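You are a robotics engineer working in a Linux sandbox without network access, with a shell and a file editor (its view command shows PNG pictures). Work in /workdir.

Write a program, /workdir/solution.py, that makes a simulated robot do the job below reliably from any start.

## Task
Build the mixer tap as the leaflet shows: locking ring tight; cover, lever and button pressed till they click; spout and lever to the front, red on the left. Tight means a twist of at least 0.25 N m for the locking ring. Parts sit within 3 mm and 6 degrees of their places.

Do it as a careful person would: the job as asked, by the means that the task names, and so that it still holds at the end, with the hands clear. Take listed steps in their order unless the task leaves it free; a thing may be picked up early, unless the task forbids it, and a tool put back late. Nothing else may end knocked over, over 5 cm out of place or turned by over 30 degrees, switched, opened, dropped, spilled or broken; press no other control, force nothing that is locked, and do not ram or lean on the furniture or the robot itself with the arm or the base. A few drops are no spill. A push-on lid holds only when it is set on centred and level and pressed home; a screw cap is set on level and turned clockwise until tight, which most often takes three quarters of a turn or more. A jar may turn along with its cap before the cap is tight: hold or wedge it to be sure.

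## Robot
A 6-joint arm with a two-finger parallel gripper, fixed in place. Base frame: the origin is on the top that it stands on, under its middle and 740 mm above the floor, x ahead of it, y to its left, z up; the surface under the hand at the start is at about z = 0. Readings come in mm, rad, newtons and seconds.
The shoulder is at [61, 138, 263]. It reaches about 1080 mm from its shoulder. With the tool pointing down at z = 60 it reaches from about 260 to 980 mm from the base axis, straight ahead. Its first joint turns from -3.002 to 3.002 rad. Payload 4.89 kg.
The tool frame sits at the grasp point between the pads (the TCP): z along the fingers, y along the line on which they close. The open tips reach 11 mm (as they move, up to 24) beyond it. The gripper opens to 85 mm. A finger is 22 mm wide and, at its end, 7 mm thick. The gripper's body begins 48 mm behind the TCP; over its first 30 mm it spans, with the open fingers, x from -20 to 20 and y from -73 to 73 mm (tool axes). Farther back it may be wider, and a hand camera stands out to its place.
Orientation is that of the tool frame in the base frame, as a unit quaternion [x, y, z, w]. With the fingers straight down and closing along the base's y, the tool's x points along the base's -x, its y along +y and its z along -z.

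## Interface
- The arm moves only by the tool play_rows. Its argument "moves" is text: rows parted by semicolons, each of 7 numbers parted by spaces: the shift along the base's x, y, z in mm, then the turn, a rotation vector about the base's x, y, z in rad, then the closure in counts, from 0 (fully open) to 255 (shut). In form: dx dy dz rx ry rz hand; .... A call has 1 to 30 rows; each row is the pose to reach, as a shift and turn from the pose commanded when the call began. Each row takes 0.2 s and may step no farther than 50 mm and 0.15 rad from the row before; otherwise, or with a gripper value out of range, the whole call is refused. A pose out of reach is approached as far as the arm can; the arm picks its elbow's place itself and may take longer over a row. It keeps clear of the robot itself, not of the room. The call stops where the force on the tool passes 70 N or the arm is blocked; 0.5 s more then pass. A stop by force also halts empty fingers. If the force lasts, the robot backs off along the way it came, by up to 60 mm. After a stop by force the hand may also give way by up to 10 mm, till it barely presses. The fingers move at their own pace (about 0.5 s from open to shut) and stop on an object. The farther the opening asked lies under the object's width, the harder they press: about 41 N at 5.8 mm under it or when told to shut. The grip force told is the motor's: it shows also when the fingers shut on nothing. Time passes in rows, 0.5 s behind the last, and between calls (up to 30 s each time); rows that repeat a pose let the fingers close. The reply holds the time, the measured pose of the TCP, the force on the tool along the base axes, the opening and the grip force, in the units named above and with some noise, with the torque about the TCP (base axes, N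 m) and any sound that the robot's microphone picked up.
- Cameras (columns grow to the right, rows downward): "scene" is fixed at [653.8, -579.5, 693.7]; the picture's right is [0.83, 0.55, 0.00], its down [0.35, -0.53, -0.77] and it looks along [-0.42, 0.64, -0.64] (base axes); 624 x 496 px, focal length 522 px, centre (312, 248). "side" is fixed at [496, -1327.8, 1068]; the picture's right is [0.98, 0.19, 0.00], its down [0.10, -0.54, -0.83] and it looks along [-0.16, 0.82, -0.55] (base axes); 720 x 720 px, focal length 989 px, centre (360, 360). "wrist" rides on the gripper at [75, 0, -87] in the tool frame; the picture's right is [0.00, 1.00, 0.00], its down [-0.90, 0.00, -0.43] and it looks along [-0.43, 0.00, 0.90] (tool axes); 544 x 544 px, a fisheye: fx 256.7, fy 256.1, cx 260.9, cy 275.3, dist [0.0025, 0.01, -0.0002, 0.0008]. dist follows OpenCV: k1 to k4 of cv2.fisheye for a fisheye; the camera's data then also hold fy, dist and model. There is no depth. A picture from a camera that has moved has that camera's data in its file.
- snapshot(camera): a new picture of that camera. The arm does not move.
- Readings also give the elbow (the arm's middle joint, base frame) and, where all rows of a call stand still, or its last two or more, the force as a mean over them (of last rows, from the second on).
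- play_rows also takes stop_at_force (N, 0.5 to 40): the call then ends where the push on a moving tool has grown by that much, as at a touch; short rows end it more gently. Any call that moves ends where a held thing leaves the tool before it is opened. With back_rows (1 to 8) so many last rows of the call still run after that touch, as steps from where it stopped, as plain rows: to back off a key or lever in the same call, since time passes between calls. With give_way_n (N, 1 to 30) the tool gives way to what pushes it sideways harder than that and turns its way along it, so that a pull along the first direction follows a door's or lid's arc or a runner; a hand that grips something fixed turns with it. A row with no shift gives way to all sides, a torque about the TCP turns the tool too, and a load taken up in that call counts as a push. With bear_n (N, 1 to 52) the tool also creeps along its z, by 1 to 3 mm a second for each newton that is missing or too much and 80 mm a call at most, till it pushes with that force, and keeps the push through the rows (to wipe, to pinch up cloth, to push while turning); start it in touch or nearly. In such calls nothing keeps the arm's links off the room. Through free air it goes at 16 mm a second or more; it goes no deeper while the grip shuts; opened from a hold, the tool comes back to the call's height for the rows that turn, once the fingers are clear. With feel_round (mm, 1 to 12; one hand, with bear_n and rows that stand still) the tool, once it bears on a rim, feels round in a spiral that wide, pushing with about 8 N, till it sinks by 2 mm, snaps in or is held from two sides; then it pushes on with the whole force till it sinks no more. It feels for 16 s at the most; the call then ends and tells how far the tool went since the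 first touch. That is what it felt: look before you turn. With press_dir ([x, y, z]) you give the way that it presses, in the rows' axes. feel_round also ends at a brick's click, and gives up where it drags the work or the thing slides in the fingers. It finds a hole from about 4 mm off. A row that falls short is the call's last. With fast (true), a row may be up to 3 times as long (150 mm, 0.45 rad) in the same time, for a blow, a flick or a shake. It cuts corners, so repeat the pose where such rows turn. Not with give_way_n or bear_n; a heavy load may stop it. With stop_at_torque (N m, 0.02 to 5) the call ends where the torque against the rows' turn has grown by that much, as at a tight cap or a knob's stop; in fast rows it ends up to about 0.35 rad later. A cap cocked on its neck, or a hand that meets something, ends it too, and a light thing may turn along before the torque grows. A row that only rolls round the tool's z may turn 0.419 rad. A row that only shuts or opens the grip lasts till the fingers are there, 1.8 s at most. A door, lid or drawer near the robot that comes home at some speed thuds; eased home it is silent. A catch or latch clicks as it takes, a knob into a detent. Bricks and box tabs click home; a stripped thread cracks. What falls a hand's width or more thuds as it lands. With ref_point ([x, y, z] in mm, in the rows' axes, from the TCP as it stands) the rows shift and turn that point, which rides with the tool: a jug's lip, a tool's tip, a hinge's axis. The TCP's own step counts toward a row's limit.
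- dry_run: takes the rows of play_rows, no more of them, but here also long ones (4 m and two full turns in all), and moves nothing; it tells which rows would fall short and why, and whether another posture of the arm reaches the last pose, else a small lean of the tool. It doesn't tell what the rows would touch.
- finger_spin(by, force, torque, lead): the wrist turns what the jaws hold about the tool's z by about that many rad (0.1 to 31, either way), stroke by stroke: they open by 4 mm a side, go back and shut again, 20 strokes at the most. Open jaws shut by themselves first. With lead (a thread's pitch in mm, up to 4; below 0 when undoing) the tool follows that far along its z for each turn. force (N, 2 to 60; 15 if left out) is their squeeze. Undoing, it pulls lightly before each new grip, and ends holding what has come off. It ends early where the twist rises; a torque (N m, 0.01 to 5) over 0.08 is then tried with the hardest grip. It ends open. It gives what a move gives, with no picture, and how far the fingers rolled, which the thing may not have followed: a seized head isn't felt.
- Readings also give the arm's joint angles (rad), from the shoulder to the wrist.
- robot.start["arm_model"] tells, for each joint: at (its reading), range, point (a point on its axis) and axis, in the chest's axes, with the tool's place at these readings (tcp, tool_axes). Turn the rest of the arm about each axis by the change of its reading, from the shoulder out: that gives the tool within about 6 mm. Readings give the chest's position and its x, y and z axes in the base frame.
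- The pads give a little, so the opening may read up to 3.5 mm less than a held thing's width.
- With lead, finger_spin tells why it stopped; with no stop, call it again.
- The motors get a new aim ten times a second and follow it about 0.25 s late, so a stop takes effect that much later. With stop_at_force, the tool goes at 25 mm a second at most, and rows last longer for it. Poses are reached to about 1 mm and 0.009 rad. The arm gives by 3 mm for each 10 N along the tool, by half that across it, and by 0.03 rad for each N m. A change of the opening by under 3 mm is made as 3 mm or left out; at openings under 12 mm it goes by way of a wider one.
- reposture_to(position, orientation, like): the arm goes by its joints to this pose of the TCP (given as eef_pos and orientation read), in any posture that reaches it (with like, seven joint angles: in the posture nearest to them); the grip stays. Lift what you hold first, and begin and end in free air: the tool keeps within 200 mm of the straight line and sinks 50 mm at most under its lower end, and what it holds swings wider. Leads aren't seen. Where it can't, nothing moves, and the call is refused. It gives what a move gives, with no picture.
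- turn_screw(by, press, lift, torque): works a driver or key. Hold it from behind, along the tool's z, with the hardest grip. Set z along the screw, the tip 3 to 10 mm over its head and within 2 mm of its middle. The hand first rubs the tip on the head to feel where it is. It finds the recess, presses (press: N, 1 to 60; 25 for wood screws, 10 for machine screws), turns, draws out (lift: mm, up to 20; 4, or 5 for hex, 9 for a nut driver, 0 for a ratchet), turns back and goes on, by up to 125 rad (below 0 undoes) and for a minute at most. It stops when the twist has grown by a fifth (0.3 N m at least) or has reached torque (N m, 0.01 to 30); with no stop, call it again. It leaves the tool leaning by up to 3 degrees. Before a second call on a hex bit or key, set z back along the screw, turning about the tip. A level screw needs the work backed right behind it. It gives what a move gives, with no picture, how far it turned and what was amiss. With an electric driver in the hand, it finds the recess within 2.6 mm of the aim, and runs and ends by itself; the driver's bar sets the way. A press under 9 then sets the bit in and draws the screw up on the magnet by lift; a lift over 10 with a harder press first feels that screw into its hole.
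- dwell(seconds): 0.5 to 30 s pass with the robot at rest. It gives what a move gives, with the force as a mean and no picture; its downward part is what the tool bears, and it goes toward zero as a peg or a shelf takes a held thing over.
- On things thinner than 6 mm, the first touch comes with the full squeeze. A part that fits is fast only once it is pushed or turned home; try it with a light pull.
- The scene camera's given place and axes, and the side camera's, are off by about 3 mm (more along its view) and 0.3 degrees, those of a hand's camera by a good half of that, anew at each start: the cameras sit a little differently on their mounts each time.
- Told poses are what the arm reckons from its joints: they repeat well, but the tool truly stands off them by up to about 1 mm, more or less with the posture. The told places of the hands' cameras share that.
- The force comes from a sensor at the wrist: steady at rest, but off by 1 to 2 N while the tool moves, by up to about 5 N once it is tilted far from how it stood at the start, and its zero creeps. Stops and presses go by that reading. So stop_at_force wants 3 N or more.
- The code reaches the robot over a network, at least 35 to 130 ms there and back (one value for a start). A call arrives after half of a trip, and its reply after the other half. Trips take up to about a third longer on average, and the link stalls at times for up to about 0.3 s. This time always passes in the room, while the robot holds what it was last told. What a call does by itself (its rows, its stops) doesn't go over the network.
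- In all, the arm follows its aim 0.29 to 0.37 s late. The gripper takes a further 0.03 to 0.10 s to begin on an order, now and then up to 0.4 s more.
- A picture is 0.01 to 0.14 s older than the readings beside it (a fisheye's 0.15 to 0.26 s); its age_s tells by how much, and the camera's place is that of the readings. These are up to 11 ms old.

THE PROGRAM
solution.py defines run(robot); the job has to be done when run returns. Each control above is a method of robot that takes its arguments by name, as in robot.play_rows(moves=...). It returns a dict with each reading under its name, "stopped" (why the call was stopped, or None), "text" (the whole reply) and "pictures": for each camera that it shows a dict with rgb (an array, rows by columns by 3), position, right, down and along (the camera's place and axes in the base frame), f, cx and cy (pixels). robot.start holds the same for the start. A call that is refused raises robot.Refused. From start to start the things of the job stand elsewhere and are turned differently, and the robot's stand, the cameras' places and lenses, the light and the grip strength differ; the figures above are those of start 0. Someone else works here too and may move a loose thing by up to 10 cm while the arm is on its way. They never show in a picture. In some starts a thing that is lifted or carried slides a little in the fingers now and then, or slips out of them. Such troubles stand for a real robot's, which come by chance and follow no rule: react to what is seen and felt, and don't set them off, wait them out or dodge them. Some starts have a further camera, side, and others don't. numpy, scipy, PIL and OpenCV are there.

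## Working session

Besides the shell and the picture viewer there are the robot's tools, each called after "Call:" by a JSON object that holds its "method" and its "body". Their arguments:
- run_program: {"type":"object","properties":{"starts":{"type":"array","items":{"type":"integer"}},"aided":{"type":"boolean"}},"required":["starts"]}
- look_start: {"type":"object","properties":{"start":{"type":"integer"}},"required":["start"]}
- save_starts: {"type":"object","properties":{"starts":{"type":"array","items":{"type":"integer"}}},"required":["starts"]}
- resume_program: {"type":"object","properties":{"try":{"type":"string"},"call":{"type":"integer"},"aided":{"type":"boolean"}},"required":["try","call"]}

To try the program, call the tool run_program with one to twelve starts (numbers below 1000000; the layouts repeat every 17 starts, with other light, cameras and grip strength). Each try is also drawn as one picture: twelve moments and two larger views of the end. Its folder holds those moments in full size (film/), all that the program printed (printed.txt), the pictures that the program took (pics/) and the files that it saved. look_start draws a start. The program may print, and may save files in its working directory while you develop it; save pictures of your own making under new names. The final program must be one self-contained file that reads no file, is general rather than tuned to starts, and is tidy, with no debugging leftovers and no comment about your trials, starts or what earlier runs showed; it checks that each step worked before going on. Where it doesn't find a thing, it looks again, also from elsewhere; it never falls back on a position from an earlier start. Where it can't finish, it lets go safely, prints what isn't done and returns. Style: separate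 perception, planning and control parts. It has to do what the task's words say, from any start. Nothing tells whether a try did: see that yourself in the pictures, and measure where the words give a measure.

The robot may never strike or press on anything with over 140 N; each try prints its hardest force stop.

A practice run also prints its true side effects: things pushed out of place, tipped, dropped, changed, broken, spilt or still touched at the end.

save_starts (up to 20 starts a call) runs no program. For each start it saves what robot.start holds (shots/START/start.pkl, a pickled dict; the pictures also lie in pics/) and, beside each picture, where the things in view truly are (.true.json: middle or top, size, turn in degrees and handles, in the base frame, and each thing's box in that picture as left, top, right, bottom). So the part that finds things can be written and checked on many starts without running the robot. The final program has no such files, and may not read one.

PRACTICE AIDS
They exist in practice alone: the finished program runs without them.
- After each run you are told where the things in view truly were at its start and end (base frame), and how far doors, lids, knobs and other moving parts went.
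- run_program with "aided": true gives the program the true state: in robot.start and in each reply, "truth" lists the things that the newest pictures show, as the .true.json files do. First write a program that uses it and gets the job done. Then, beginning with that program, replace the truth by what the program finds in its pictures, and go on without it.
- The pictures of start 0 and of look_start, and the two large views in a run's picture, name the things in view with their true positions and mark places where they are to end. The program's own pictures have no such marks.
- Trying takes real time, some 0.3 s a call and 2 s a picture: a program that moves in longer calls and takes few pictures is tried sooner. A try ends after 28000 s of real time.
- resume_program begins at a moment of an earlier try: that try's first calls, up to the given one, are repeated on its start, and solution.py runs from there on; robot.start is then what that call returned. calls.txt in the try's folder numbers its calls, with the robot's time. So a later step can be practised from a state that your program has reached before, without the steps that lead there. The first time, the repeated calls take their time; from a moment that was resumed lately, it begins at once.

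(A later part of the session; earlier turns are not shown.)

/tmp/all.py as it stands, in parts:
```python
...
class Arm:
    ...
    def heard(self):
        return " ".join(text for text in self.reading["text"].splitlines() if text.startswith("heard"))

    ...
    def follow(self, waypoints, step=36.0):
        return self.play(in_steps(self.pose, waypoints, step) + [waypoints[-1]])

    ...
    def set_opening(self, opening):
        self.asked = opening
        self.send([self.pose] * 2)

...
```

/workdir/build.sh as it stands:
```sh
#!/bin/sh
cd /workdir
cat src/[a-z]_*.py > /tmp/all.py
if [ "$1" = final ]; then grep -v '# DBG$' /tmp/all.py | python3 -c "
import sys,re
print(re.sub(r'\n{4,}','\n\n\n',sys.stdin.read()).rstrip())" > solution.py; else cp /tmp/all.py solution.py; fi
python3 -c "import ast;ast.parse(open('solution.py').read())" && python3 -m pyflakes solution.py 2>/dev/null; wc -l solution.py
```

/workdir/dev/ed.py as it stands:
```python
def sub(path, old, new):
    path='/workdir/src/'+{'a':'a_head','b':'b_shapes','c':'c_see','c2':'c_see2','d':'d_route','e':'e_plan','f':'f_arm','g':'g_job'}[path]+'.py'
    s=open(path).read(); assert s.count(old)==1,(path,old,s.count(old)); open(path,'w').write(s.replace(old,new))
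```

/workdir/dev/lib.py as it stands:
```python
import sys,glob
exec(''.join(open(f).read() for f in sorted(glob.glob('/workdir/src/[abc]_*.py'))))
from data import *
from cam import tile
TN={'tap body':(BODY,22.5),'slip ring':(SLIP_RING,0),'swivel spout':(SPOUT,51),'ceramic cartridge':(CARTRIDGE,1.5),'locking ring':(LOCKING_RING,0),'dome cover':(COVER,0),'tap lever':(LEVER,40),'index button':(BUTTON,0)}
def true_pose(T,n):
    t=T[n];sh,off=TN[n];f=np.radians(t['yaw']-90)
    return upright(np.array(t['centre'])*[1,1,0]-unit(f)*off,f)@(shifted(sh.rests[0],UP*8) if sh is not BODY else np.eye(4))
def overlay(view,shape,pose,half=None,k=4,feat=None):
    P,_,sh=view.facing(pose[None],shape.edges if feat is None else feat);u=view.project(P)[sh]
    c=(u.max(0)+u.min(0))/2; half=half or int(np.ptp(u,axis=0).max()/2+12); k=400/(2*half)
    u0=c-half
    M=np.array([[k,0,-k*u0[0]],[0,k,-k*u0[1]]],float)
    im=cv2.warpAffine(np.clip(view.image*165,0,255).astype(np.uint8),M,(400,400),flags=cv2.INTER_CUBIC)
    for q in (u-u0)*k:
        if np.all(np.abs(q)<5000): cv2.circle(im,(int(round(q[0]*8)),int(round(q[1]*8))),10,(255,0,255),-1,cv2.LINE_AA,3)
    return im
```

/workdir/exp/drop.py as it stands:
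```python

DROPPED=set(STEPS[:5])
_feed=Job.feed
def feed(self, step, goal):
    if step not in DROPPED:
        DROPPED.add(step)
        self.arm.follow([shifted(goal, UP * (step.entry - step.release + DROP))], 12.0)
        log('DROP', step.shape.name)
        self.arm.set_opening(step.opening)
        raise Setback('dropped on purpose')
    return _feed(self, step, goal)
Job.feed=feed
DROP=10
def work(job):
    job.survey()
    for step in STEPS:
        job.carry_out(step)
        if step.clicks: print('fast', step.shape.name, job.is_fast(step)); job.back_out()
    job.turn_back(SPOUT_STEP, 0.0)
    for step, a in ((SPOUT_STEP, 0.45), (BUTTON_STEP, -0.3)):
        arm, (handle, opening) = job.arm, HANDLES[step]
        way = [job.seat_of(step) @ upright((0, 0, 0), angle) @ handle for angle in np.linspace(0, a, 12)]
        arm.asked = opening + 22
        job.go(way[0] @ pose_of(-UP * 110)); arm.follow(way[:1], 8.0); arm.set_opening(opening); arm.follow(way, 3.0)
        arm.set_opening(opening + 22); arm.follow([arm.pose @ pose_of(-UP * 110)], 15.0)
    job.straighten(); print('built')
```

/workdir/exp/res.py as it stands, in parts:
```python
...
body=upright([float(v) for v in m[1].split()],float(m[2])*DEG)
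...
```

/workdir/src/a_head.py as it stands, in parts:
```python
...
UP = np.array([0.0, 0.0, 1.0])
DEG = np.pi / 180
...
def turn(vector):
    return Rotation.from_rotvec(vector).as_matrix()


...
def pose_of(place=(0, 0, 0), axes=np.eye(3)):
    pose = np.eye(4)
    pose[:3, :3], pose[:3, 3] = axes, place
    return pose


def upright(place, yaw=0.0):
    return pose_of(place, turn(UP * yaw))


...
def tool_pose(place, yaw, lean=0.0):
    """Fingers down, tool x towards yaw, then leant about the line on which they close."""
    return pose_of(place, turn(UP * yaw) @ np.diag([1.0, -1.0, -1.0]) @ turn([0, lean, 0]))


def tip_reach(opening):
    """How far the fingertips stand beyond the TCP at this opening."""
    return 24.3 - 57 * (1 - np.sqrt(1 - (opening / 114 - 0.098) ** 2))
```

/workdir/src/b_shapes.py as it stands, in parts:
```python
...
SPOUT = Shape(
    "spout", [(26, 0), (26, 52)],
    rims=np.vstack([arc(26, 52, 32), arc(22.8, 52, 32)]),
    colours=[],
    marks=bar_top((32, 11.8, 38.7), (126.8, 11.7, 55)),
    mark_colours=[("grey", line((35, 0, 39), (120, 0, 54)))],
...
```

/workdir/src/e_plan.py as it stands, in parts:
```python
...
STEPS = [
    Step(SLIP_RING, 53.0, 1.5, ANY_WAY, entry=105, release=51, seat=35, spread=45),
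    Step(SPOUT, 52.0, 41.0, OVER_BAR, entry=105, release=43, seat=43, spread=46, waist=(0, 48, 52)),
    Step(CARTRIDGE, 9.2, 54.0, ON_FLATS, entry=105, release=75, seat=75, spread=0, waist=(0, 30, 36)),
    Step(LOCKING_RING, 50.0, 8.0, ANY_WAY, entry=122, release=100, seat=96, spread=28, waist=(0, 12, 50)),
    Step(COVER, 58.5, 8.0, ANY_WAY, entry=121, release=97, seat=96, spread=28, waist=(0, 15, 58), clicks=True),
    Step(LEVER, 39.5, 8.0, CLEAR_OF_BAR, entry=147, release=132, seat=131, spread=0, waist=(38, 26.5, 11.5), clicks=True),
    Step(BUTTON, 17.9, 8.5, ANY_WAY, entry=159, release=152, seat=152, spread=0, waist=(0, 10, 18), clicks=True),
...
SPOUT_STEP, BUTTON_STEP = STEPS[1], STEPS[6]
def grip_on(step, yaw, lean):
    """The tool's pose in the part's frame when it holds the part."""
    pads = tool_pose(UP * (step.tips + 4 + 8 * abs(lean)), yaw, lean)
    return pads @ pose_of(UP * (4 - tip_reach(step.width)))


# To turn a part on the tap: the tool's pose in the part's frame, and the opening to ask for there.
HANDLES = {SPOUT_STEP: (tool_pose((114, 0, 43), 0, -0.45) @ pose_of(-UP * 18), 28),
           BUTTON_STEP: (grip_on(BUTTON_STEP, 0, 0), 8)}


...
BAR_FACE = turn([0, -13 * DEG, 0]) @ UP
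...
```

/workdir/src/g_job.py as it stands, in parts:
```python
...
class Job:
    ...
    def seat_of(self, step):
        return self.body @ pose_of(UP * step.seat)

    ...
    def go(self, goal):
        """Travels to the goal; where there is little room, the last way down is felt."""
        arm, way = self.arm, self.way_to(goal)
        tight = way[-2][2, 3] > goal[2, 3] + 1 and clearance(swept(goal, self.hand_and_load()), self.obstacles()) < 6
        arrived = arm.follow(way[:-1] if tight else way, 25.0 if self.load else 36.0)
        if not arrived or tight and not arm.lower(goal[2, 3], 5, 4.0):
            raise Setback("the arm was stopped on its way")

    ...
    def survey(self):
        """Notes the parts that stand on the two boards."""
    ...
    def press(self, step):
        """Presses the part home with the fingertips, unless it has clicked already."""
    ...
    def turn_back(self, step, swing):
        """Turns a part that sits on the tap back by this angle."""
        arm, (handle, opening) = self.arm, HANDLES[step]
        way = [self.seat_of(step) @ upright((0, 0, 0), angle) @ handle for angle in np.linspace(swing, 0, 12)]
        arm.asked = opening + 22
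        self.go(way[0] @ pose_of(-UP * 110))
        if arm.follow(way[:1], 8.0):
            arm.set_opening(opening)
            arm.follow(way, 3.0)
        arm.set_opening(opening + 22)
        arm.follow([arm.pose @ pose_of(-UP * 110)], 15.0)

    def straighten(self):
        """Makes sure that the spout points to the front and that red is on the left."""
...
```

```bash
cd /workdir; sed -n '/DROP lever/,$p' runs/038_start33/log.txt | grep -v '^      picture' | cut -c1-170 | head -44; sed -n '/DROP lever/,$p' runs/038_start33/log.txt | grep 'grip yaw\|FORCE' | cut -c1-100
```

```text
DROP lever
      t396 [353.9  80.  186.2] F[ 0.8  0.5 -0.1] w52.0 
Trying again: dropped on purpose.
      t398 [353.9  80.  186.2] F[ 0.5  0.7 -0.2] w64.0 
STEP lever
      t401 [354.5  80.  219.8] F[ 0.3  0.5 -0.6] w84.8 
   TRUTH tap lever [316.0, 80.0, 188.0] -> [310.0, 78.0, 127.0] yaw -90.0 -88.0 tilt 48
   plate 0.57 [-0.1 0.2 0.0 | -0.0 0.0 -0.0]
      t405 [354.6  79.9 219.6] F[ 0.6  0.5 -0.4] w84.8 
      t408 [354.7  79.8 219.7] F[ 0.7  0.6 -0.7] w84.8 
   plate 0.56 [0.1 -0.4 -0.0 | -0.0 0.0 0.1]
   on tap 0.64 [21.6 1.4 2.0 | 0.7 48.1 1.1]
      t412 [386.4  62.3 228.7] F[ 0.2  0.5 -0.4] w84.8 
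      t415 [341.7  88.7 228.4] F[ 0.8  0.6 -0.4] w84.8 
   spot lever 0.35 [333.1  80.  159.4] tilt 47.4 [0.54, 0.35] [-0.0 1.1 -1.6 | -1.0 0.8 -0.2]
      t423 [353.6 -53.8 228.6] F[ 0.9  0.6 -0.6] w84.8 
      t425 [344.4 -79.7 228.8] F[ 0.9  0.6 -0.3] w84.8 
   spot lever 0.48 [333.1  78.7 158.4] tilt 47.6 [0.48, 0.3, 0.61] [-0.1 -0.3 -2.6 | 3.5 0.7 3.9]
      t432 [ 335.2 -277.5  249.8] F[ 0.3  0.9 -0.5] w84.8 
   stand up: pick lean 0 put lean 48 tilt 48 -> 0 [-0.   0.  21.3  1. ]
      t437 [308.5  78.2 205.6] F[ 1.2  0.4 -0.4] w37.6 
      t439 [309.3  78.  186.2] F[0.2 0.4 1.3] w37.6 stopped in row 9: FORCE; 's line, as far along as the tool got
Trying again: the fingers met something beside the lever.
      t441 [308.3  78.6 187. ] F[-1.2 -0.7  2. ] w49.6 
      t442 [308.1  78.8 208.4] F[ 0.8  0.6 -0.6] w49.6 
STEP lever
      t445 [385.8  61.5 226.2] F[ 0.5  0.6 -0.7] w85.2 
      t448 [341.   88.3 226.4] F[ 1.2  0.2 -0.1] w85.2 
   spot lever 0.39 [333.3  80.1 157. ] tilt 47.5 [0.52, 0.39] [0.2 1.4 -1.4 | -0.8 -0.0 -2.1]
      t456 [354.2 -54.4 226.1] F[ 1.   0.6 -0.5] w85.2 
      t458 [344.3 -79.6 226. ] F[ 0.3  0.8 -0.5] w85.2 
   spot lever 0.52 [333.5  80.2 156.2] tilt 47.7 [0.52, 0.41, 0.59] [0.4 1.5 -2.2 | 0.6 0.0 -0.5]
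      t465 [ 335.1 -277.3  250.4] F[ 0.9  0.9 -0.5] w85.2 
   stand up: pick lean 0 put lean 48 tilt 48 -> 0 [-7.   0.  21.3  1. ]
      t470 [308.   87.3 203.6] F[ 1.   0.3 -0.5] w37.6 
      t472 [308.1  86.9 184.3] F[0.1 0.7 0.9] w37.6 stopped in row 9: FORCE; 's line, as far along as the tool got
Trying again: the fingers met something beside the lever.
      t473 [307.9  87.1 185. ] F[-1.   0.6  2.4] w49.6 
      t475 [308.   87.1 206.2] F[ 0.7  0.3 -0.5] w49.6 
STEP lever
      t478 [386.9  64.4 224.1] F[0.5 0.4 0. ] w85.2 
      t480 [340.7  90.5 224.3] F[ 0.9  0.4 -0.2] w85.2 
   spot lever 0.44 [333.3  80.5 157.7] tilt 47.9 [0.47, 0.44] [-0.2 0.3 1.4 | -1.1 -0.3 -2.6]
      t489 [354.  -51.7 224. ] F[0.6 0.8 0. ] w85.2 
      t439 [309.3  78.  186.2] F[0.2 0.4 1.3] w37.6 stopped in row 9: FORCE; 's line, as far along a
      t472 [308.1  86.9 184.3] F[0.1 0.7 0.9] w37.6 stopped in row 9: FORCE; 's line, as far along a
      t512 [310.8  73.3 186.6] F[0.4 0.1 0.5] w37.2 stopped in row 9: FORCE; 's line, as far along a
      t549 [308.1  87.6 183.9] F[0.3 0.8 0.9] w36.8 stopped in row 9: FORCE; 's line, as far along a
      t595 [310.7  74.1 186.4] F[0.1 0.6 0.9] w37.6 stopped in row 8: FORCE; 's line, as far along a
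      t632 [308.1  87.4 184.5] F[0.6 0.7 0.8] w37.6 stopped in row 9: FORCE; 's line, as far along a
      t673 [308.8  72.9 183.7] F[-0.1  0.6  0.7] w37.2 stopped in row 10: FORCE; 's line, as far alo
```

```bash
cd /workdir/dev && python3 - <<'EOF'
from ed import sub
sub('e','''    closing = pose[:3, :3] @ BAR_FACE if by_bar else axis
''','''    closing = min(BAR_FACES @ pose[:3, :3].T, key=lambda face: abs(face[2])) if by_bar else axis
''')
sub('e','''BAR_FACE = turn([0, -13 * DEG, 0]) @ UP
''','''BAR_FACES = np.array([turn([0, -13 * DEG, 0]) @ UP, (0, 1, 0)])
''')
EOF
cd /workdir; grep -n ' 39[4-9]\.\| 40[0-2]\.' runs/038_start33/calls.txt | cut -c1-100; head -3 runs/038_start33/calls.txt | cut -c1-150
```

```text
218:218 395.1 s play_rows
219:219 396.5 s play_rows
220:220 397.8 s play_rows
221:221 401.3 s play_rows
222:222 401.4 s snapshot
1 1.1 s play_rows
2 1.2 s snapshot
3 2.0 s dry_run
```

```bash
cd /workdir && python3 - <<'EOF'
s=open('exp/drop.py').read()
s=s.replace('DROPPED=set(STEPS[:5])','DROPPED=set(STEPS[:6])')
s=s.replace('''    job.survey()
    for step in STEPS:''','''    job.survey(); job.lost_at=[job.body[:3,3]]
    for step in STEPS[5:]:''')
open('exp/drop2.py','w').write(s)
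EOF
python3 exp/res.py 023 33 5 exp/drop2.py
```

```text
(no output)
```

Call:
{"method": "resume_program", "body": {"try": "038_start33", "call": 221, "aided": true}}

```text
start 33: the program ran to its end; ended at 722 s after 174 calls; force stops 0; side effects: none; picture: runs/039_start33/film.png
truly, at the start (base frame, mm): slip ring middle [226.0, 396.0, 19.0], turned -83.0 degrees; swivel spout middle [323.0, 282.0, 35.0], turned -83.0 degrees; ceramic cartridge middle [372.0, 405.0, 44.0], turned 92.0 degrees; locking ring middle [234.0, -193.0, 21.0], turned 112.0 degrees; dome cover middle [234.0, -311.0, 23.0], turned 151.0 degrees; tap lever middle [372.0, -240.0, 30.0], turned 111.0 degrees; index button middle [319.0, -108.0, 16.0], turned -101.0 degrees; spout board middle [293.0, 339.0, 19.0], turned -83.0 degrees; tap body middle [331.0, 80.0, 53.0], turned -90.0 degrees; leaflet middle [551.0, 63.0, 133.0], turned -91.0 degrees
truly, at the end (base frame, mm): slip ring middle [354.0, 80.0, 39.0], turned -130.0 degrees; swivel spout middle [302.0, 80.0, 70.0], turned -91.0 degrees; locking ring middle [353.0, 80.0, 108.0], turned 170.0 degrees; dome cover middle [353.0, 80.0, 111.0], turned -116.0 degrees; tap lever middle [310.0, 79.0, 127.0], turned -89.0 degrees; index button middle [319.0, -108.0, 16.0], turned -101.0 degrees; tap body middle [331.0, 80.0, 53.0], turned -90.0 degrees; leaflet middle [551.0, 63.0, 133.0], turned -91.0 degrees; spout board middle [293.0, 339.0, 19.0], turned -83.0 degrees; lever board middle [314.0, -210.0, 11.0], turned -90.0 degrees
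Trying again: the fingers did not close on the lever.
Trying again: the fingers did not close on the lever.
Trying again: the fingers did not close on the lever.
Trying again: the fingers did not close on the lever.
Trying again: the fingers met something beside the lever.
Trying again: the fingers did not close on the lever.
Trying again: the fingers met something beside the lever.
Trying again: the fingers did not close on the lever.
STOP the lever could not be fitted
```

```bash
cd /workdir; grep -v '^      picture' runs/039_start33/log.txt | grep -A5 'stand up' | cut -c1-150 | head -34; grep 'spot\|TRUTH' runs/039_start33/log.txt | cut -c1-120 | head
```

```text
   stand up: pick lean 0 put lean 48 tilt 48 -> 0 [ 0.   0.  16.3  1. ]
      t453 [308.1  79.1 198.1] F[ 1.4  0.4 -0.6] w37.6 
      t457 [308.1  79.1 142. ] F[0.8 0.6 0.2] w37.6 
      t458 [308.3  79.2 144.4] F[ 0.7  0.5 -0.3] w37.6 
      t460 [308.2  78.3 144.5] F[-1.3 -2.3  3.7] w18.0 
Trying again: the fingers did not close on the lever.
--
   stand up: pick lean 0 put lean 48 tilt 48 -> 0 [-7.   0.  19.3  1. ]
      t490 [300.5  78.6 201.8] F[ 1.1  0.3 -0.3] w36.8 
      t494 [301.2  78.4 145.8] F[0.5 0.2 0.1] w36.8 
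      t496 [300.8  78.4 147.8] F[ 0.5  0.5 -0.3] w36.8 
      t497 [301.1  76.8 147.8] F[ 3.7 -7.1 -0.1] w18.4 
Trying again: the fingers did not close on the lever.
--
   stand up: pick lean 0 put lean 48 tilt 48 -> 0 [-0.  -0.  16.3  1. ]
      t528 [308.9  78.2 199.4] F[ 1.   0.4 -0.4] w37.6 
      t532 [308.3  78.  143.3] F[1.  0.3 0.1] w37.6 
      t533 [308.   78.1 145.4] F[ 0.7  0.5 -0.3] w37.6 
      t534 [308.3  76.5 145.6] F[-0.1 -5.   2.2] w18.0 
Trying again: the fingers did not close on the lever.
--
   stand up: pick lean 0 put lean 48 tilt 48 -> 0 [-7.  -0.  21.3  1. ]
      t565 [300.2  76.  203.9] F[ 1.2  0.6 -0.3] w37.2 
      t570 [300.4  76.6 147.9] F[ 0.8  0.5 -0.4] w37.2 
      t571 [300.6  76.5 149.9] F[ 0.5  0.5 -0.4] w37.2 
      t572 [300.7  74.5 150. ] F[ 2.2 -6.3 -0.5] w18.4 
Trying again: the fingers did not close on the lever.
--
   stand up: pick lean 0 put lean 48 tilt 48 -> 0 [ 7.   0.  21.3  1. ]
      t602 [314.2  77.4 203.4] F[ 0.6  0.6 -0.3] w37.6 
      t605 [314.5  76.8 177.2] F[ 0.7  0.6 -0.4] w37.6 stopped in row 12: FORCE; 's line, as far along as the tool got
Trying again: the fingers met something beside the lever.
      t607 [313.9  77.4 177. ] F[ 0.7  0.4 -0.4] w49.6 
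      t608 [313.8  77.5 205.9] F[ 1.   0.4 -0.8] w49.6 
   spot lever 0.35 [332.2  79.4 157.4] tilt 47.8 [0.55, 0.35] [-0.5 -0.5 -1.3 | -0.0 -0.6 -1.2]
   spot lever 0.55 [332.5  79.7 156. ] tilt 47.6 [0.55, 0.36, 0.57] [-0.2 -0.2 -2.6 | 0.5 -0.3 -0.1]
   spot lever 0.35 [331.8  79.3 157.5] tilt 47.9 [0.58, 0.35] [-0.7 -0.3 1.5 | 0.3 -0.3 0.6]
   spot lever 0.59 [332.2  79.4 156.1] tilt 47.7 [0.59, 0.36, 0.6] [-0.3 -0.2 0.0 | 1.1 0.1 1.5]
   spot lever 0.36 [331.4  79.1 158.9] tilt 48.2 [0.63, 0.36] [-0.9 -0.3 2.8 | -0.3 -0.6 0.8]
   spot lever 0.64 [332.4  78.9 156.9] tilt 48.0 [0.65, 0.35, 0.64] [0.2 -0.5 0.8 | 0.3 -0.3 1.2]
   spot lever 0.34 [331.1  78.5 158.4] tilt 48.3 [0.66, 0.34] [-1.4 -0.4 1.5 | -0.9 -0.4 0.6]
   spot lever 0.66 [331.7  78.7 156.7] tilt 47.7 [0.66, 0.34, 0.66] [-0.8 -0.2 -0.2 | -0.5 0.2 1.3]
   spot lever 0.35 [331.1  78.3 157.9] tilt 47.8 [0.68, 0.35] [-0.6 -0.4 1.2 | -1.0 -0.3 -0.6]
   spot lever 0.66 [331.7  78.7 156.3] tilt 47.5 [0.68, 0.34, 0.66] [-0.0 -0.0 -0.3 | -0.2 0.2 1.2]
```

```bash
cd /workdir && python3 - <<'EOF'
from PIL import Image
import glob
f=sorted(glob.glob('runs/039_start33/film/*'))
print(f)
p=sorted(glob.glob('runs/039_start33/pics/*wrist.png'))
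im=Image.new('RGB',(1088,544))
im.paste(Image.open(p[4]),(0,0)); im.paste(Image.open(p[6]),(544,0)); im.save('pics/w2.png')
EOF
```

```text
['runs/039_start33/film/00_17s.png', 'runs/039_start33/film/01_41s.png', 'runs/039_start33/film/02_66s.png', 'runs/039_start33/film/03_90s.png', 'runs/039_start33/film/04_121s.png', 'runs/039_start33/film/05_151s.png', 'runs/039_start33/film/06_192s.png', 'runs/039_start33/film/07_313s.png', 'runs/039_start33/film/08_391s.png', 'runs/039_start33/film/09_490s.png', 'runs/039_start33/film/10_617s.png', 'runs/039_start33/film/11_722s.png']
```

View /workdir/pics/w2.png

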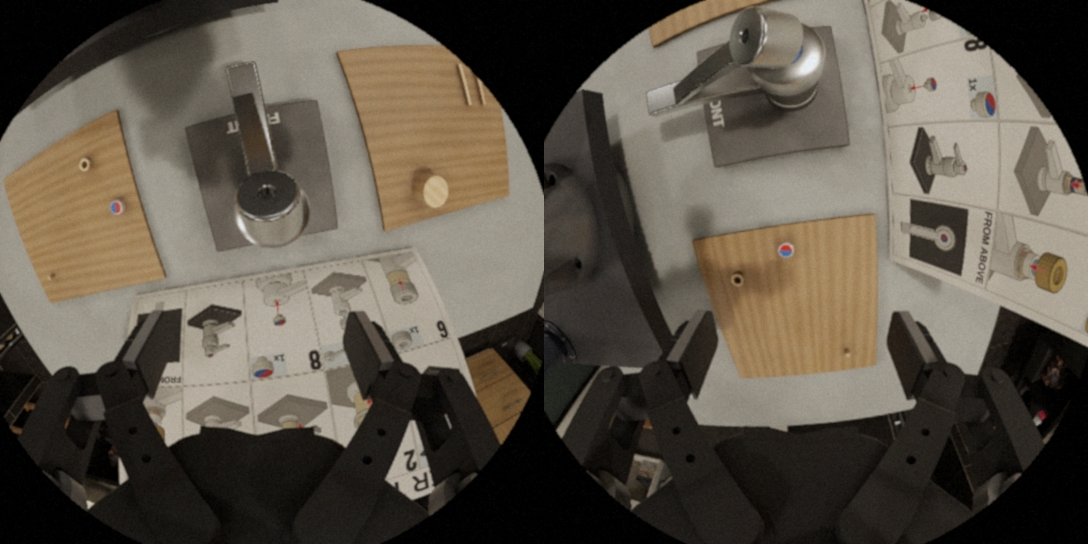

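```bash
cd /workdir && sed -i 's/waist=(38, 26.5, 11.5)/waist=(38, 26.5, 14)/' src/e_plan.py && python3 exp/res.py 023 33 5 exp/drop2.py
```

```text
(no output)
```

Call:
{"method": "resume_program", "body": {"try": "038_start33", "call": 221, "aided": true}}

```text
start 33: the program ran to its end; ended at 634 s after 161 calls; force stops 0; side effects: none; picture: runs/040_start33/film.png
truly, at the start (base frame, mm): slip ring middle [226.0, 396.0, 19.0], turned -83.0 degrees; swivel spout middle [323.0, 282.0, 35.0], turned -83.0 degrees; ceramic cartridge middle [372.0, 405.0, 44.0], turned 92.0 degrees; locking ring middle [234.0, -193.0, 21.0], turned 112.0 degrees; dome cover middle [234.0, -311.0, 23.0], turned 151.0 degrees; tap lever middle [372.0, -240.0, 30.0], turned 111.0 degrees; index button middle [319.0, -108.0, 16.0], turned -101.0 degrees; spout board middle [293.0, 339.0, 19.0], turned -83.0 degrees; tap body middle [331.0, 80.0, 53.0], turned -90.0 degrees; leaflet middle [551.0, 63.0, 133.0], turned -91.0 degrees
truly, at the end (base frame, mm): slip ring middle [354.0, 80.0, 39.0], turned -130.0 degrees; swivel spout middle [302.0, 80.0, 70.0], turned -90.0 degrees; dome cover middle [353.0, 80.0, 111.0], turned -116.0 degrees; tap lever middle [314.0, 80.0, 153.0], turned -91.0 degrees; index button middle [354.0, 80.0, 160.0], turned -94.0 degrees; tap body middle [331.0, 80.0, 53.0], turned -90.0 degrees; leaflet middle [551.0, 63.0, 133.0], turned -91.0 degrees; spout board middle [293.0, 339.0, 19.0], turned -83.0 degrees; lever board middle [314.0, -210.0, 11.0], turned -90.0 degrees
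Trying again: the fingers did not close on the lever.
fast lever True
Trying again: dropped on purpose.
fast button True
STOP the arm was stopped on its way
```

```bash
cd /workdir; grep -v '^      picture' runs/040_start33/log.txt | grep -A5 'stand up' | cut -c1-150 | head -14;  sed -n '/DROP button/,$p' runs/040_start33/log.txt | grep -v '^      picture' | cut -c1-210 | tail -48
```

```text
   stand up: pick lean 0 put lean 47 tilt 47 -> 0 [-0.   0.  16.3  1. ]
      t453 [308.5  78.8 198.1] F[ 1.4  0.3 -0.5] w40.4 
      t457 [308.1  79.  142.4] F[0.8 0.6 0.1] w40.4 
      t458 [308.2  79.1 144.6] F[ 0.8  0.6 -0.2] w40.4 
      t460 [308.5  78.4 144.8] F[-1.2 -1.8  3.6] w18.0 
      t463 [ 315.2 -159.3   92.3] F[ 0.3 -1.3 -2.5] w18.0 
DROP button
      t598 [354.3  80.6 201.5] F[1.2 0.2 0. ] w30.4 
Trying again: dropped on purpose.
      t599 [354.3  80.6 201.5] F[ 1.   0.3 -0.1] w42.4 
      t600 [353.8  80.7 210.4] F[ 0.8  0.4 -0.7] w42.4 
STEP button
      t603 [354.7  79.9 219.2] F[ 0.8  0.5 -0.3] w85.2 
   TRUTH index button [353.0, 81.0, 185.0] -> [354.0, 80.0, 161.0] yaw -90.0 -94.0 tilt 0
   plate 0.47 [-0.0 0.5 -0.0 | -0.0 0.0 -0.1]
      t608 [354.8  79.7 219. ] F[ 0.9  0.8 -0.8] w85.2 
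      t611 [354.9  79.7 218.8] F[ 0.5  0.5 -0.6] w85.2 
   plate 0.46 [-0.1 -0.5 -0.0 | 0.0 0.0 0.2]
   on tap 0.85 [0.0 0.2 1.6 | 0.2 0.0 -3.1]
      t613 [354.8  80.1 205.4] F[ 1.   0.7 -0.1] w0.0 
      t614 [354.8  80.1 205.5] F[ 1.   0.6 -0.3] w0.0 
      t616 [355.   80.  191.8] F[ 0.7  0.4 -0.6] w0.0 heard: snap / stopped in row 10: FORCE; 's line, as far along as the tool got
   top gap 0.8
   pressed, clicks 1
      t618 [355.1  79.9 212.2] F[ 1.1  0.4 -0.7] w0.0 
      t619 [355.1  79.9 212.2] F[ 0.9  0.2 -0.4] w30.8 
      t623 [355.2  80.1 211.1] F[ 0.8  0.4 -0.5] w30.8 
      t625 [355.   80.4 185.2] F[ 0.6  0.4 -0.6] w30.8 
      t626 [354.9  79.8 185.2] F[ 0.6 -2.   0.1] w18.0 
      t628 [354.9  79.7 185.2] F[ 0.7  0.1 -0.5] w18.0 stopped in row 7: FORCE; 's line, as far along as the tool got
      t630 [354.9  79.7 185.1] F[ 0.7  0.5 -0.6] w30.4 
   fast True
      t631 [354.5  80.4 211.4] F[ 1.   0.6 -0.7] w30.4 
      t633 [298.6 109.4 213.7] F[ 0.4  0.4 -1.1] w49.2 out of reach, approached as far as the arm can: row 5 (row 5: the arm would meet the robot's body; short by 28.0 mm and 0.035 rad)
      t634 [298.6 109.3 213.7] F[ 0.3  0.2 -1. ] w61.2 
```

```bash
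cd /workdir/dev && python3 - <<'EOF'
from ed import sub
sub('e','''# To turn a part on the tap: the tool's pose in the part's frame, and the opening to ask for there.
HANDLES = {SPOUT_STEP: (tool_pose((114, 0, 43), 0, -0.45) @ pose_of(-UP * 18), 28),
           BUTTON_STEP: (grip_on(BUTTON_STEP, 0, 0), 8)}
''','''def way_to_turn(step, seat, swing):
    """The tool's way that turns a seated part back by this angle, and the openings before and during it.

    The button is held. The spout lies under the lever, so shut fingers push its bar from the side.
    """
    handle, openings = grip_on(step, 0, 0), (step.opening, step.width - 10)
    if step.shape is SPOUT:
        side = np.sign(swing)
        handle = tool_pose((65, 21.7 * side, 31), side * np.pi / 2, -0.5) @ pose_of(-UP * tip_reach(0))
        openings, swing = (0, 0), swing + 0.15 * side
    return [seat @ upright((0, 0, 0), angle) @ handle for angle in np.linspace(swing, 0, 12)], openings
''')
sub('g','''        arm, (handle, opening) = self.arm, HANDLES[step]
        way = [self.seat_of(step) @ upright((0, 0, 0), angle) @ handle for angle in np.linspace(swing, 0, 12)]
        arm.asked = opening + 22
        self.go(way[0] @ pose_of(-UP * 110))
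        if arm.follow(way[:1], 8.0):
            arm.set_opening(opening)
            arm.follow(way, 3.0)
        arm.set_opening(opening + 22)
        arm.follow([arm.pose @ pose_of(-UP * 110)], 15.0)
''','''        arm, (way, (before, during)) = self.arm, way_to_turn(step, self.seat_of(step), swing)
        arm.asked = before
        self.go(way[0] @ pose_of(-UP * 60))
        if arm.follow(way[:1], 8.0):
            arm.set_opening(during)
            arm.follow(way, 3.0)
        arm.set_opening(before)
        arm.follow([arm.pose @ pose_of(-UP * 60)], 15.0)
''')
EOF
cd /workdir; cat > exp/swing.py <<'EOF'
def work(job):
    arm=job.arm
    for a,b in ((0.4,-0.3),(-0.35,0.5)):
        # swing the spout out by pushing from the other side, and twist the button
        for step, ang in ((SPOUT_STEP, a), (BUTTON_STEP, b)):
            way,(before,during)=way_to_turn(step, job.seat_of(step) @ upright((0,0,0),ang), -ang)
            arm.asked=before; job.go(way[0] @ pose_of(-UP*60)); arm.follow(way[:1],8.0); arm.set_opening(during); arm.follow(way,3.0)
            arm.set_opening(before); arm.follow([arm.pose @ pose_of(-UP*60)],15.0)
        job.straighten(); print('straight')
EOF
python3 exp/res.py 023 33 7 exp/swing.py; tail -6 runs/040_start33/calls.txt
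```

```text
377 626.4 s play_rows
378 628.4 s play_rows
379 629.7 s play_rows
380 631.4 s play_rows
381 633.1 s play_rows
382 634.5 s play_rows
```

Call:
{"method": "resume_program", "body": {"try": "040_start33", "call": 380, "aided": true}}

```text
start 33: the program ran to its end; ended at 780 s after 70 calls; force stops 0; side effects: none; picture: runs/041_start33/film.png
truly, at the start (base frame, mm): slip ring middle [226.0, 396.0, 19.0], turned -83.0 degrees; swivel spout middle [323.0, 282.0, 35.0], turned -83.0 degrees; ceramic cartridge middle [372.0, 405.0, 44.0], turned 92.0 degrees; locking ring middle [234.0, -193.0, 21.0], turned 112.0 degrees; dome cover middle [234.0, -311.0, 23.0], turned 151.0 degrees; tap lever middle [372.0, -240.0, 30.0], turned 111.0 degrees; index button middle [319.0, -108.0, 16.0], turned -101.0 degrees; spout board middle [293.0, 339.0, 19.0], turned -83.0 degrees; tap body middle [331.0, 80.0, 53.0], turned -90.0 degrees; leaflet middle [551.0, 63.0, 133.0], turned -91.0 degrees
truly, at the end (base frame, mm): slip ring middle [354.0, 79.0, 39.0], turned -128.0 degrees; swivel spout middle [302.0, 76.0, 70.0], turned -86.0 degrees; ceramic cartridge middle [352.0, 80.0, 111.0], turned -90.0 degrees; dome cover middle [353.0, 80.0, 111.0], turned -116.0 degrees; tap lever middle [314.0, 80.0, 153.0], turned -91.0 degrees; index button middle [354.0, 80.0, 160.0], turned -91.0 degrees; tap body middle [331.0, 80.0, 53.0], turned -90.0 degrees; leaflet middle [551.0, 63.0, 133.0], turned -91.0 degrees; lever board middle [314.0, -210.0, 11.0], turned -90.0 degrees; spout board middle [293.0, 339.0, 19.0], turned -83.0 degrees
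STOP the spout may sit askew
```

```bash
cd /workdir; grep 'swing\|TRUTH\|stopped\|out of reach\|heard' runs/041_start33/log.txt | cut -c1-170
```

```text
      t643 [282.3  91.4  94.9] F[0.8 3.1 0.9] w0.0 out of reach, approached as far as the arm can: row 14 (row 14: the arm would meet the robot's body; short by 6.0 mm an
   swing spout 0.52 18.7
   swing button 0.86 -20.2
      t685 [293.8  40.8  95.3] F[ 0.5 -1.6 -2. ] w0.0 out of reach, approached as far as the arm can: row 11 (row 11: the arm would meet the robot's body; short by 4.0 mm
   TRUTH swivel spout [305.0, 64.0, 71.0] -> [302.0, 75.0, 71.0] yaw -71.0 -85.0 tilt 1
   swing spout 0.60 6.1
   swing button 0.86 -1.0
      t725 [293.5  40.8  95.1] F[ 0.  -1.3 -1.9] w0.0 out of reach, approached as far as the arm can: row 6 (row 6: the arm would meet the robot's body; short by 4.0 mm a
   swing spout 0.57 6.0
   swing button 0.86 -1.6
      t751 [293.2  41.1  95.5] F[ 0.3 -2.  -2. ] w0.0 out of reach, approached as far as the arm can: row 6 (row 6: the arm would meet the robot's body; short by 5.0 mm a
   swing spout 0.60 5.3
   swing button 0.86 -0.8
      t776 [293.3  41.4  94.9] F[ 0.4 -2.1 -1.8] w0.0 out of reach, approached as far as the arm can: row 5 (row 5: the arm would meet the robot's body; short by 4.0 mm a
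```

```bash
cd /workdir && sed -i 's/tool_pose((65, 21.7 \* side, 31)/tool_pose((50, 21.7 * side, 28)/; s/swing + 0.15 \* side/swing + 0.18 * side/' src/e_plan.py && python3 exp/res.py 023 33 7 exp/swing.py
```

```text
(no output)
```

Call:
{"method": "resume_program", "body": {"try": "040_start33", "call": 380, "aided": true}}

```text
start 33: the program ran to its end; ended at 777 s after 70 calls; force stops 0; side effects: none; picture: runs/042_start33/film.png
truly, at the start (base frame, mm): slip ring middle [226.0, 396.0, 19.0], turned -83.0 degrees; swivel spout middle [323.0, 282.0, 35.0], turned -83.0 degrees; ceramic cartridge middle [372.0, 405.0, 44.0], turned 92.0 degrees; locking ring middle [234.0, -193.0, 21.0], turned 112.0 degrees; dome cover middle [234.0, -311.0, 23.0], turned 151.0 degrees; tap lever middle [372.0, -240.0, 30.0], turned 111.0 degrees; index button middle [319.0, -108.0, 16.0], turned -101.0 degrees; spout board middle [293.0, 339.0, 19.0], turned -83.0 degrees; tap body middle [331.0, 80.0, 53.0], turned -90.0 degrees; leaflet middle [551.0, 63.0, 133.0], turned -91.0 degrees
truly, at the end (base frame, mm): slip ring middle [353.0, 80.0, 39.0], turned -134.0 degrees; swivel spout middle [302.0, 79.0, 70.0], turned -89.0 degrees; dome cover middle [353.0, 80.0, 111.0], turned -116.0 degrees; tap lever middle [314.0, 80.0, 153.0], turned -91.0 degrees; index button middle [354.0, 80.0, 160.0], turned -89.0 degrees; tap body middle [331.0, 80.0, 53.0], turned -90.0 degrees; leaflet middle [551.0, 63.0, 133.0], turned -91.0 degrees; spout board middle [293.0, 339.0, 19.0], turned -83.0 degrees; lever board middle [314.0, -210.0, 11.0], turned -90.0 degrees
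straight
straight
```

```bash
cd /workdir; grep 'swing\|TRUTH\|stopped\|out of reach\|heard' runs/042_start33/log.txt | cut -c1-170
```

```text
   swing spout 0.58 23.4
   swing button 0.86 -20.7
      t699 [354.4  80.1 184.8] F[ 0.5  0.4 -0.1] w18.0 heard: pop
      t701 [354.5  80.2 184.7] F[ 1.1  0.4 -0.4] w30.4 heard: snap
   TRUTH swivel spout [306.0, 60.0, 70.0] -> [302.0, 79.0, 70.0] yaw -67.0 -89.0 tilt 1
   swing spout 0.65 1.8
   swing button 0.86 0.0
      t727 [307.   44.8  91.9] F[-0.1 -1.1 -1.9] w0.0 out of reach, approached as far as the arm can: row 4 (row 4: the arm would meet the robot's body; short by 3.0 mm a
   swing spout 0.61 1.7
   swing button 0.86 28.1
      t761 [354.9  79.7 185.5] F[0.6 0.5 0.3] w18.0 heard: pop
      t763 [354.7  79.7 185.5] F[-0.4  0.3  2.5] w18.0 heard: snap
   swing spout 0.62 2.0
   swing button 0.86 1.1
```

```bash
cd /workdir/dev && python3 - <<'EOF'
from ed import sub
sub('f','''        self.clicked |= "snap" in self.heard or "click" in self.heard
''','''        last = max(("snap", "click", "pop"), key=self.heard.rfind)
        if last in self.heard:
            self.clicked = last != "pop"
''')
sub('f','''        self.clicked = False

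    @property
    def closure''','''        self.clicked = False    # whether a catch was heard to take, and not to let go since

    @property
    def closure''')
sub('g','''        arm.follow([arm.pose @ pose_of(-UP * 60)], 15.0)
''','''        arm.follow([arm.pose @ pose_of(-UP * 60)], 15.0)
        if step.clicks:
            self.press(step)
''')
EOF
cd /workdir; ./build.sh
```

```text
1773 solution.py
```

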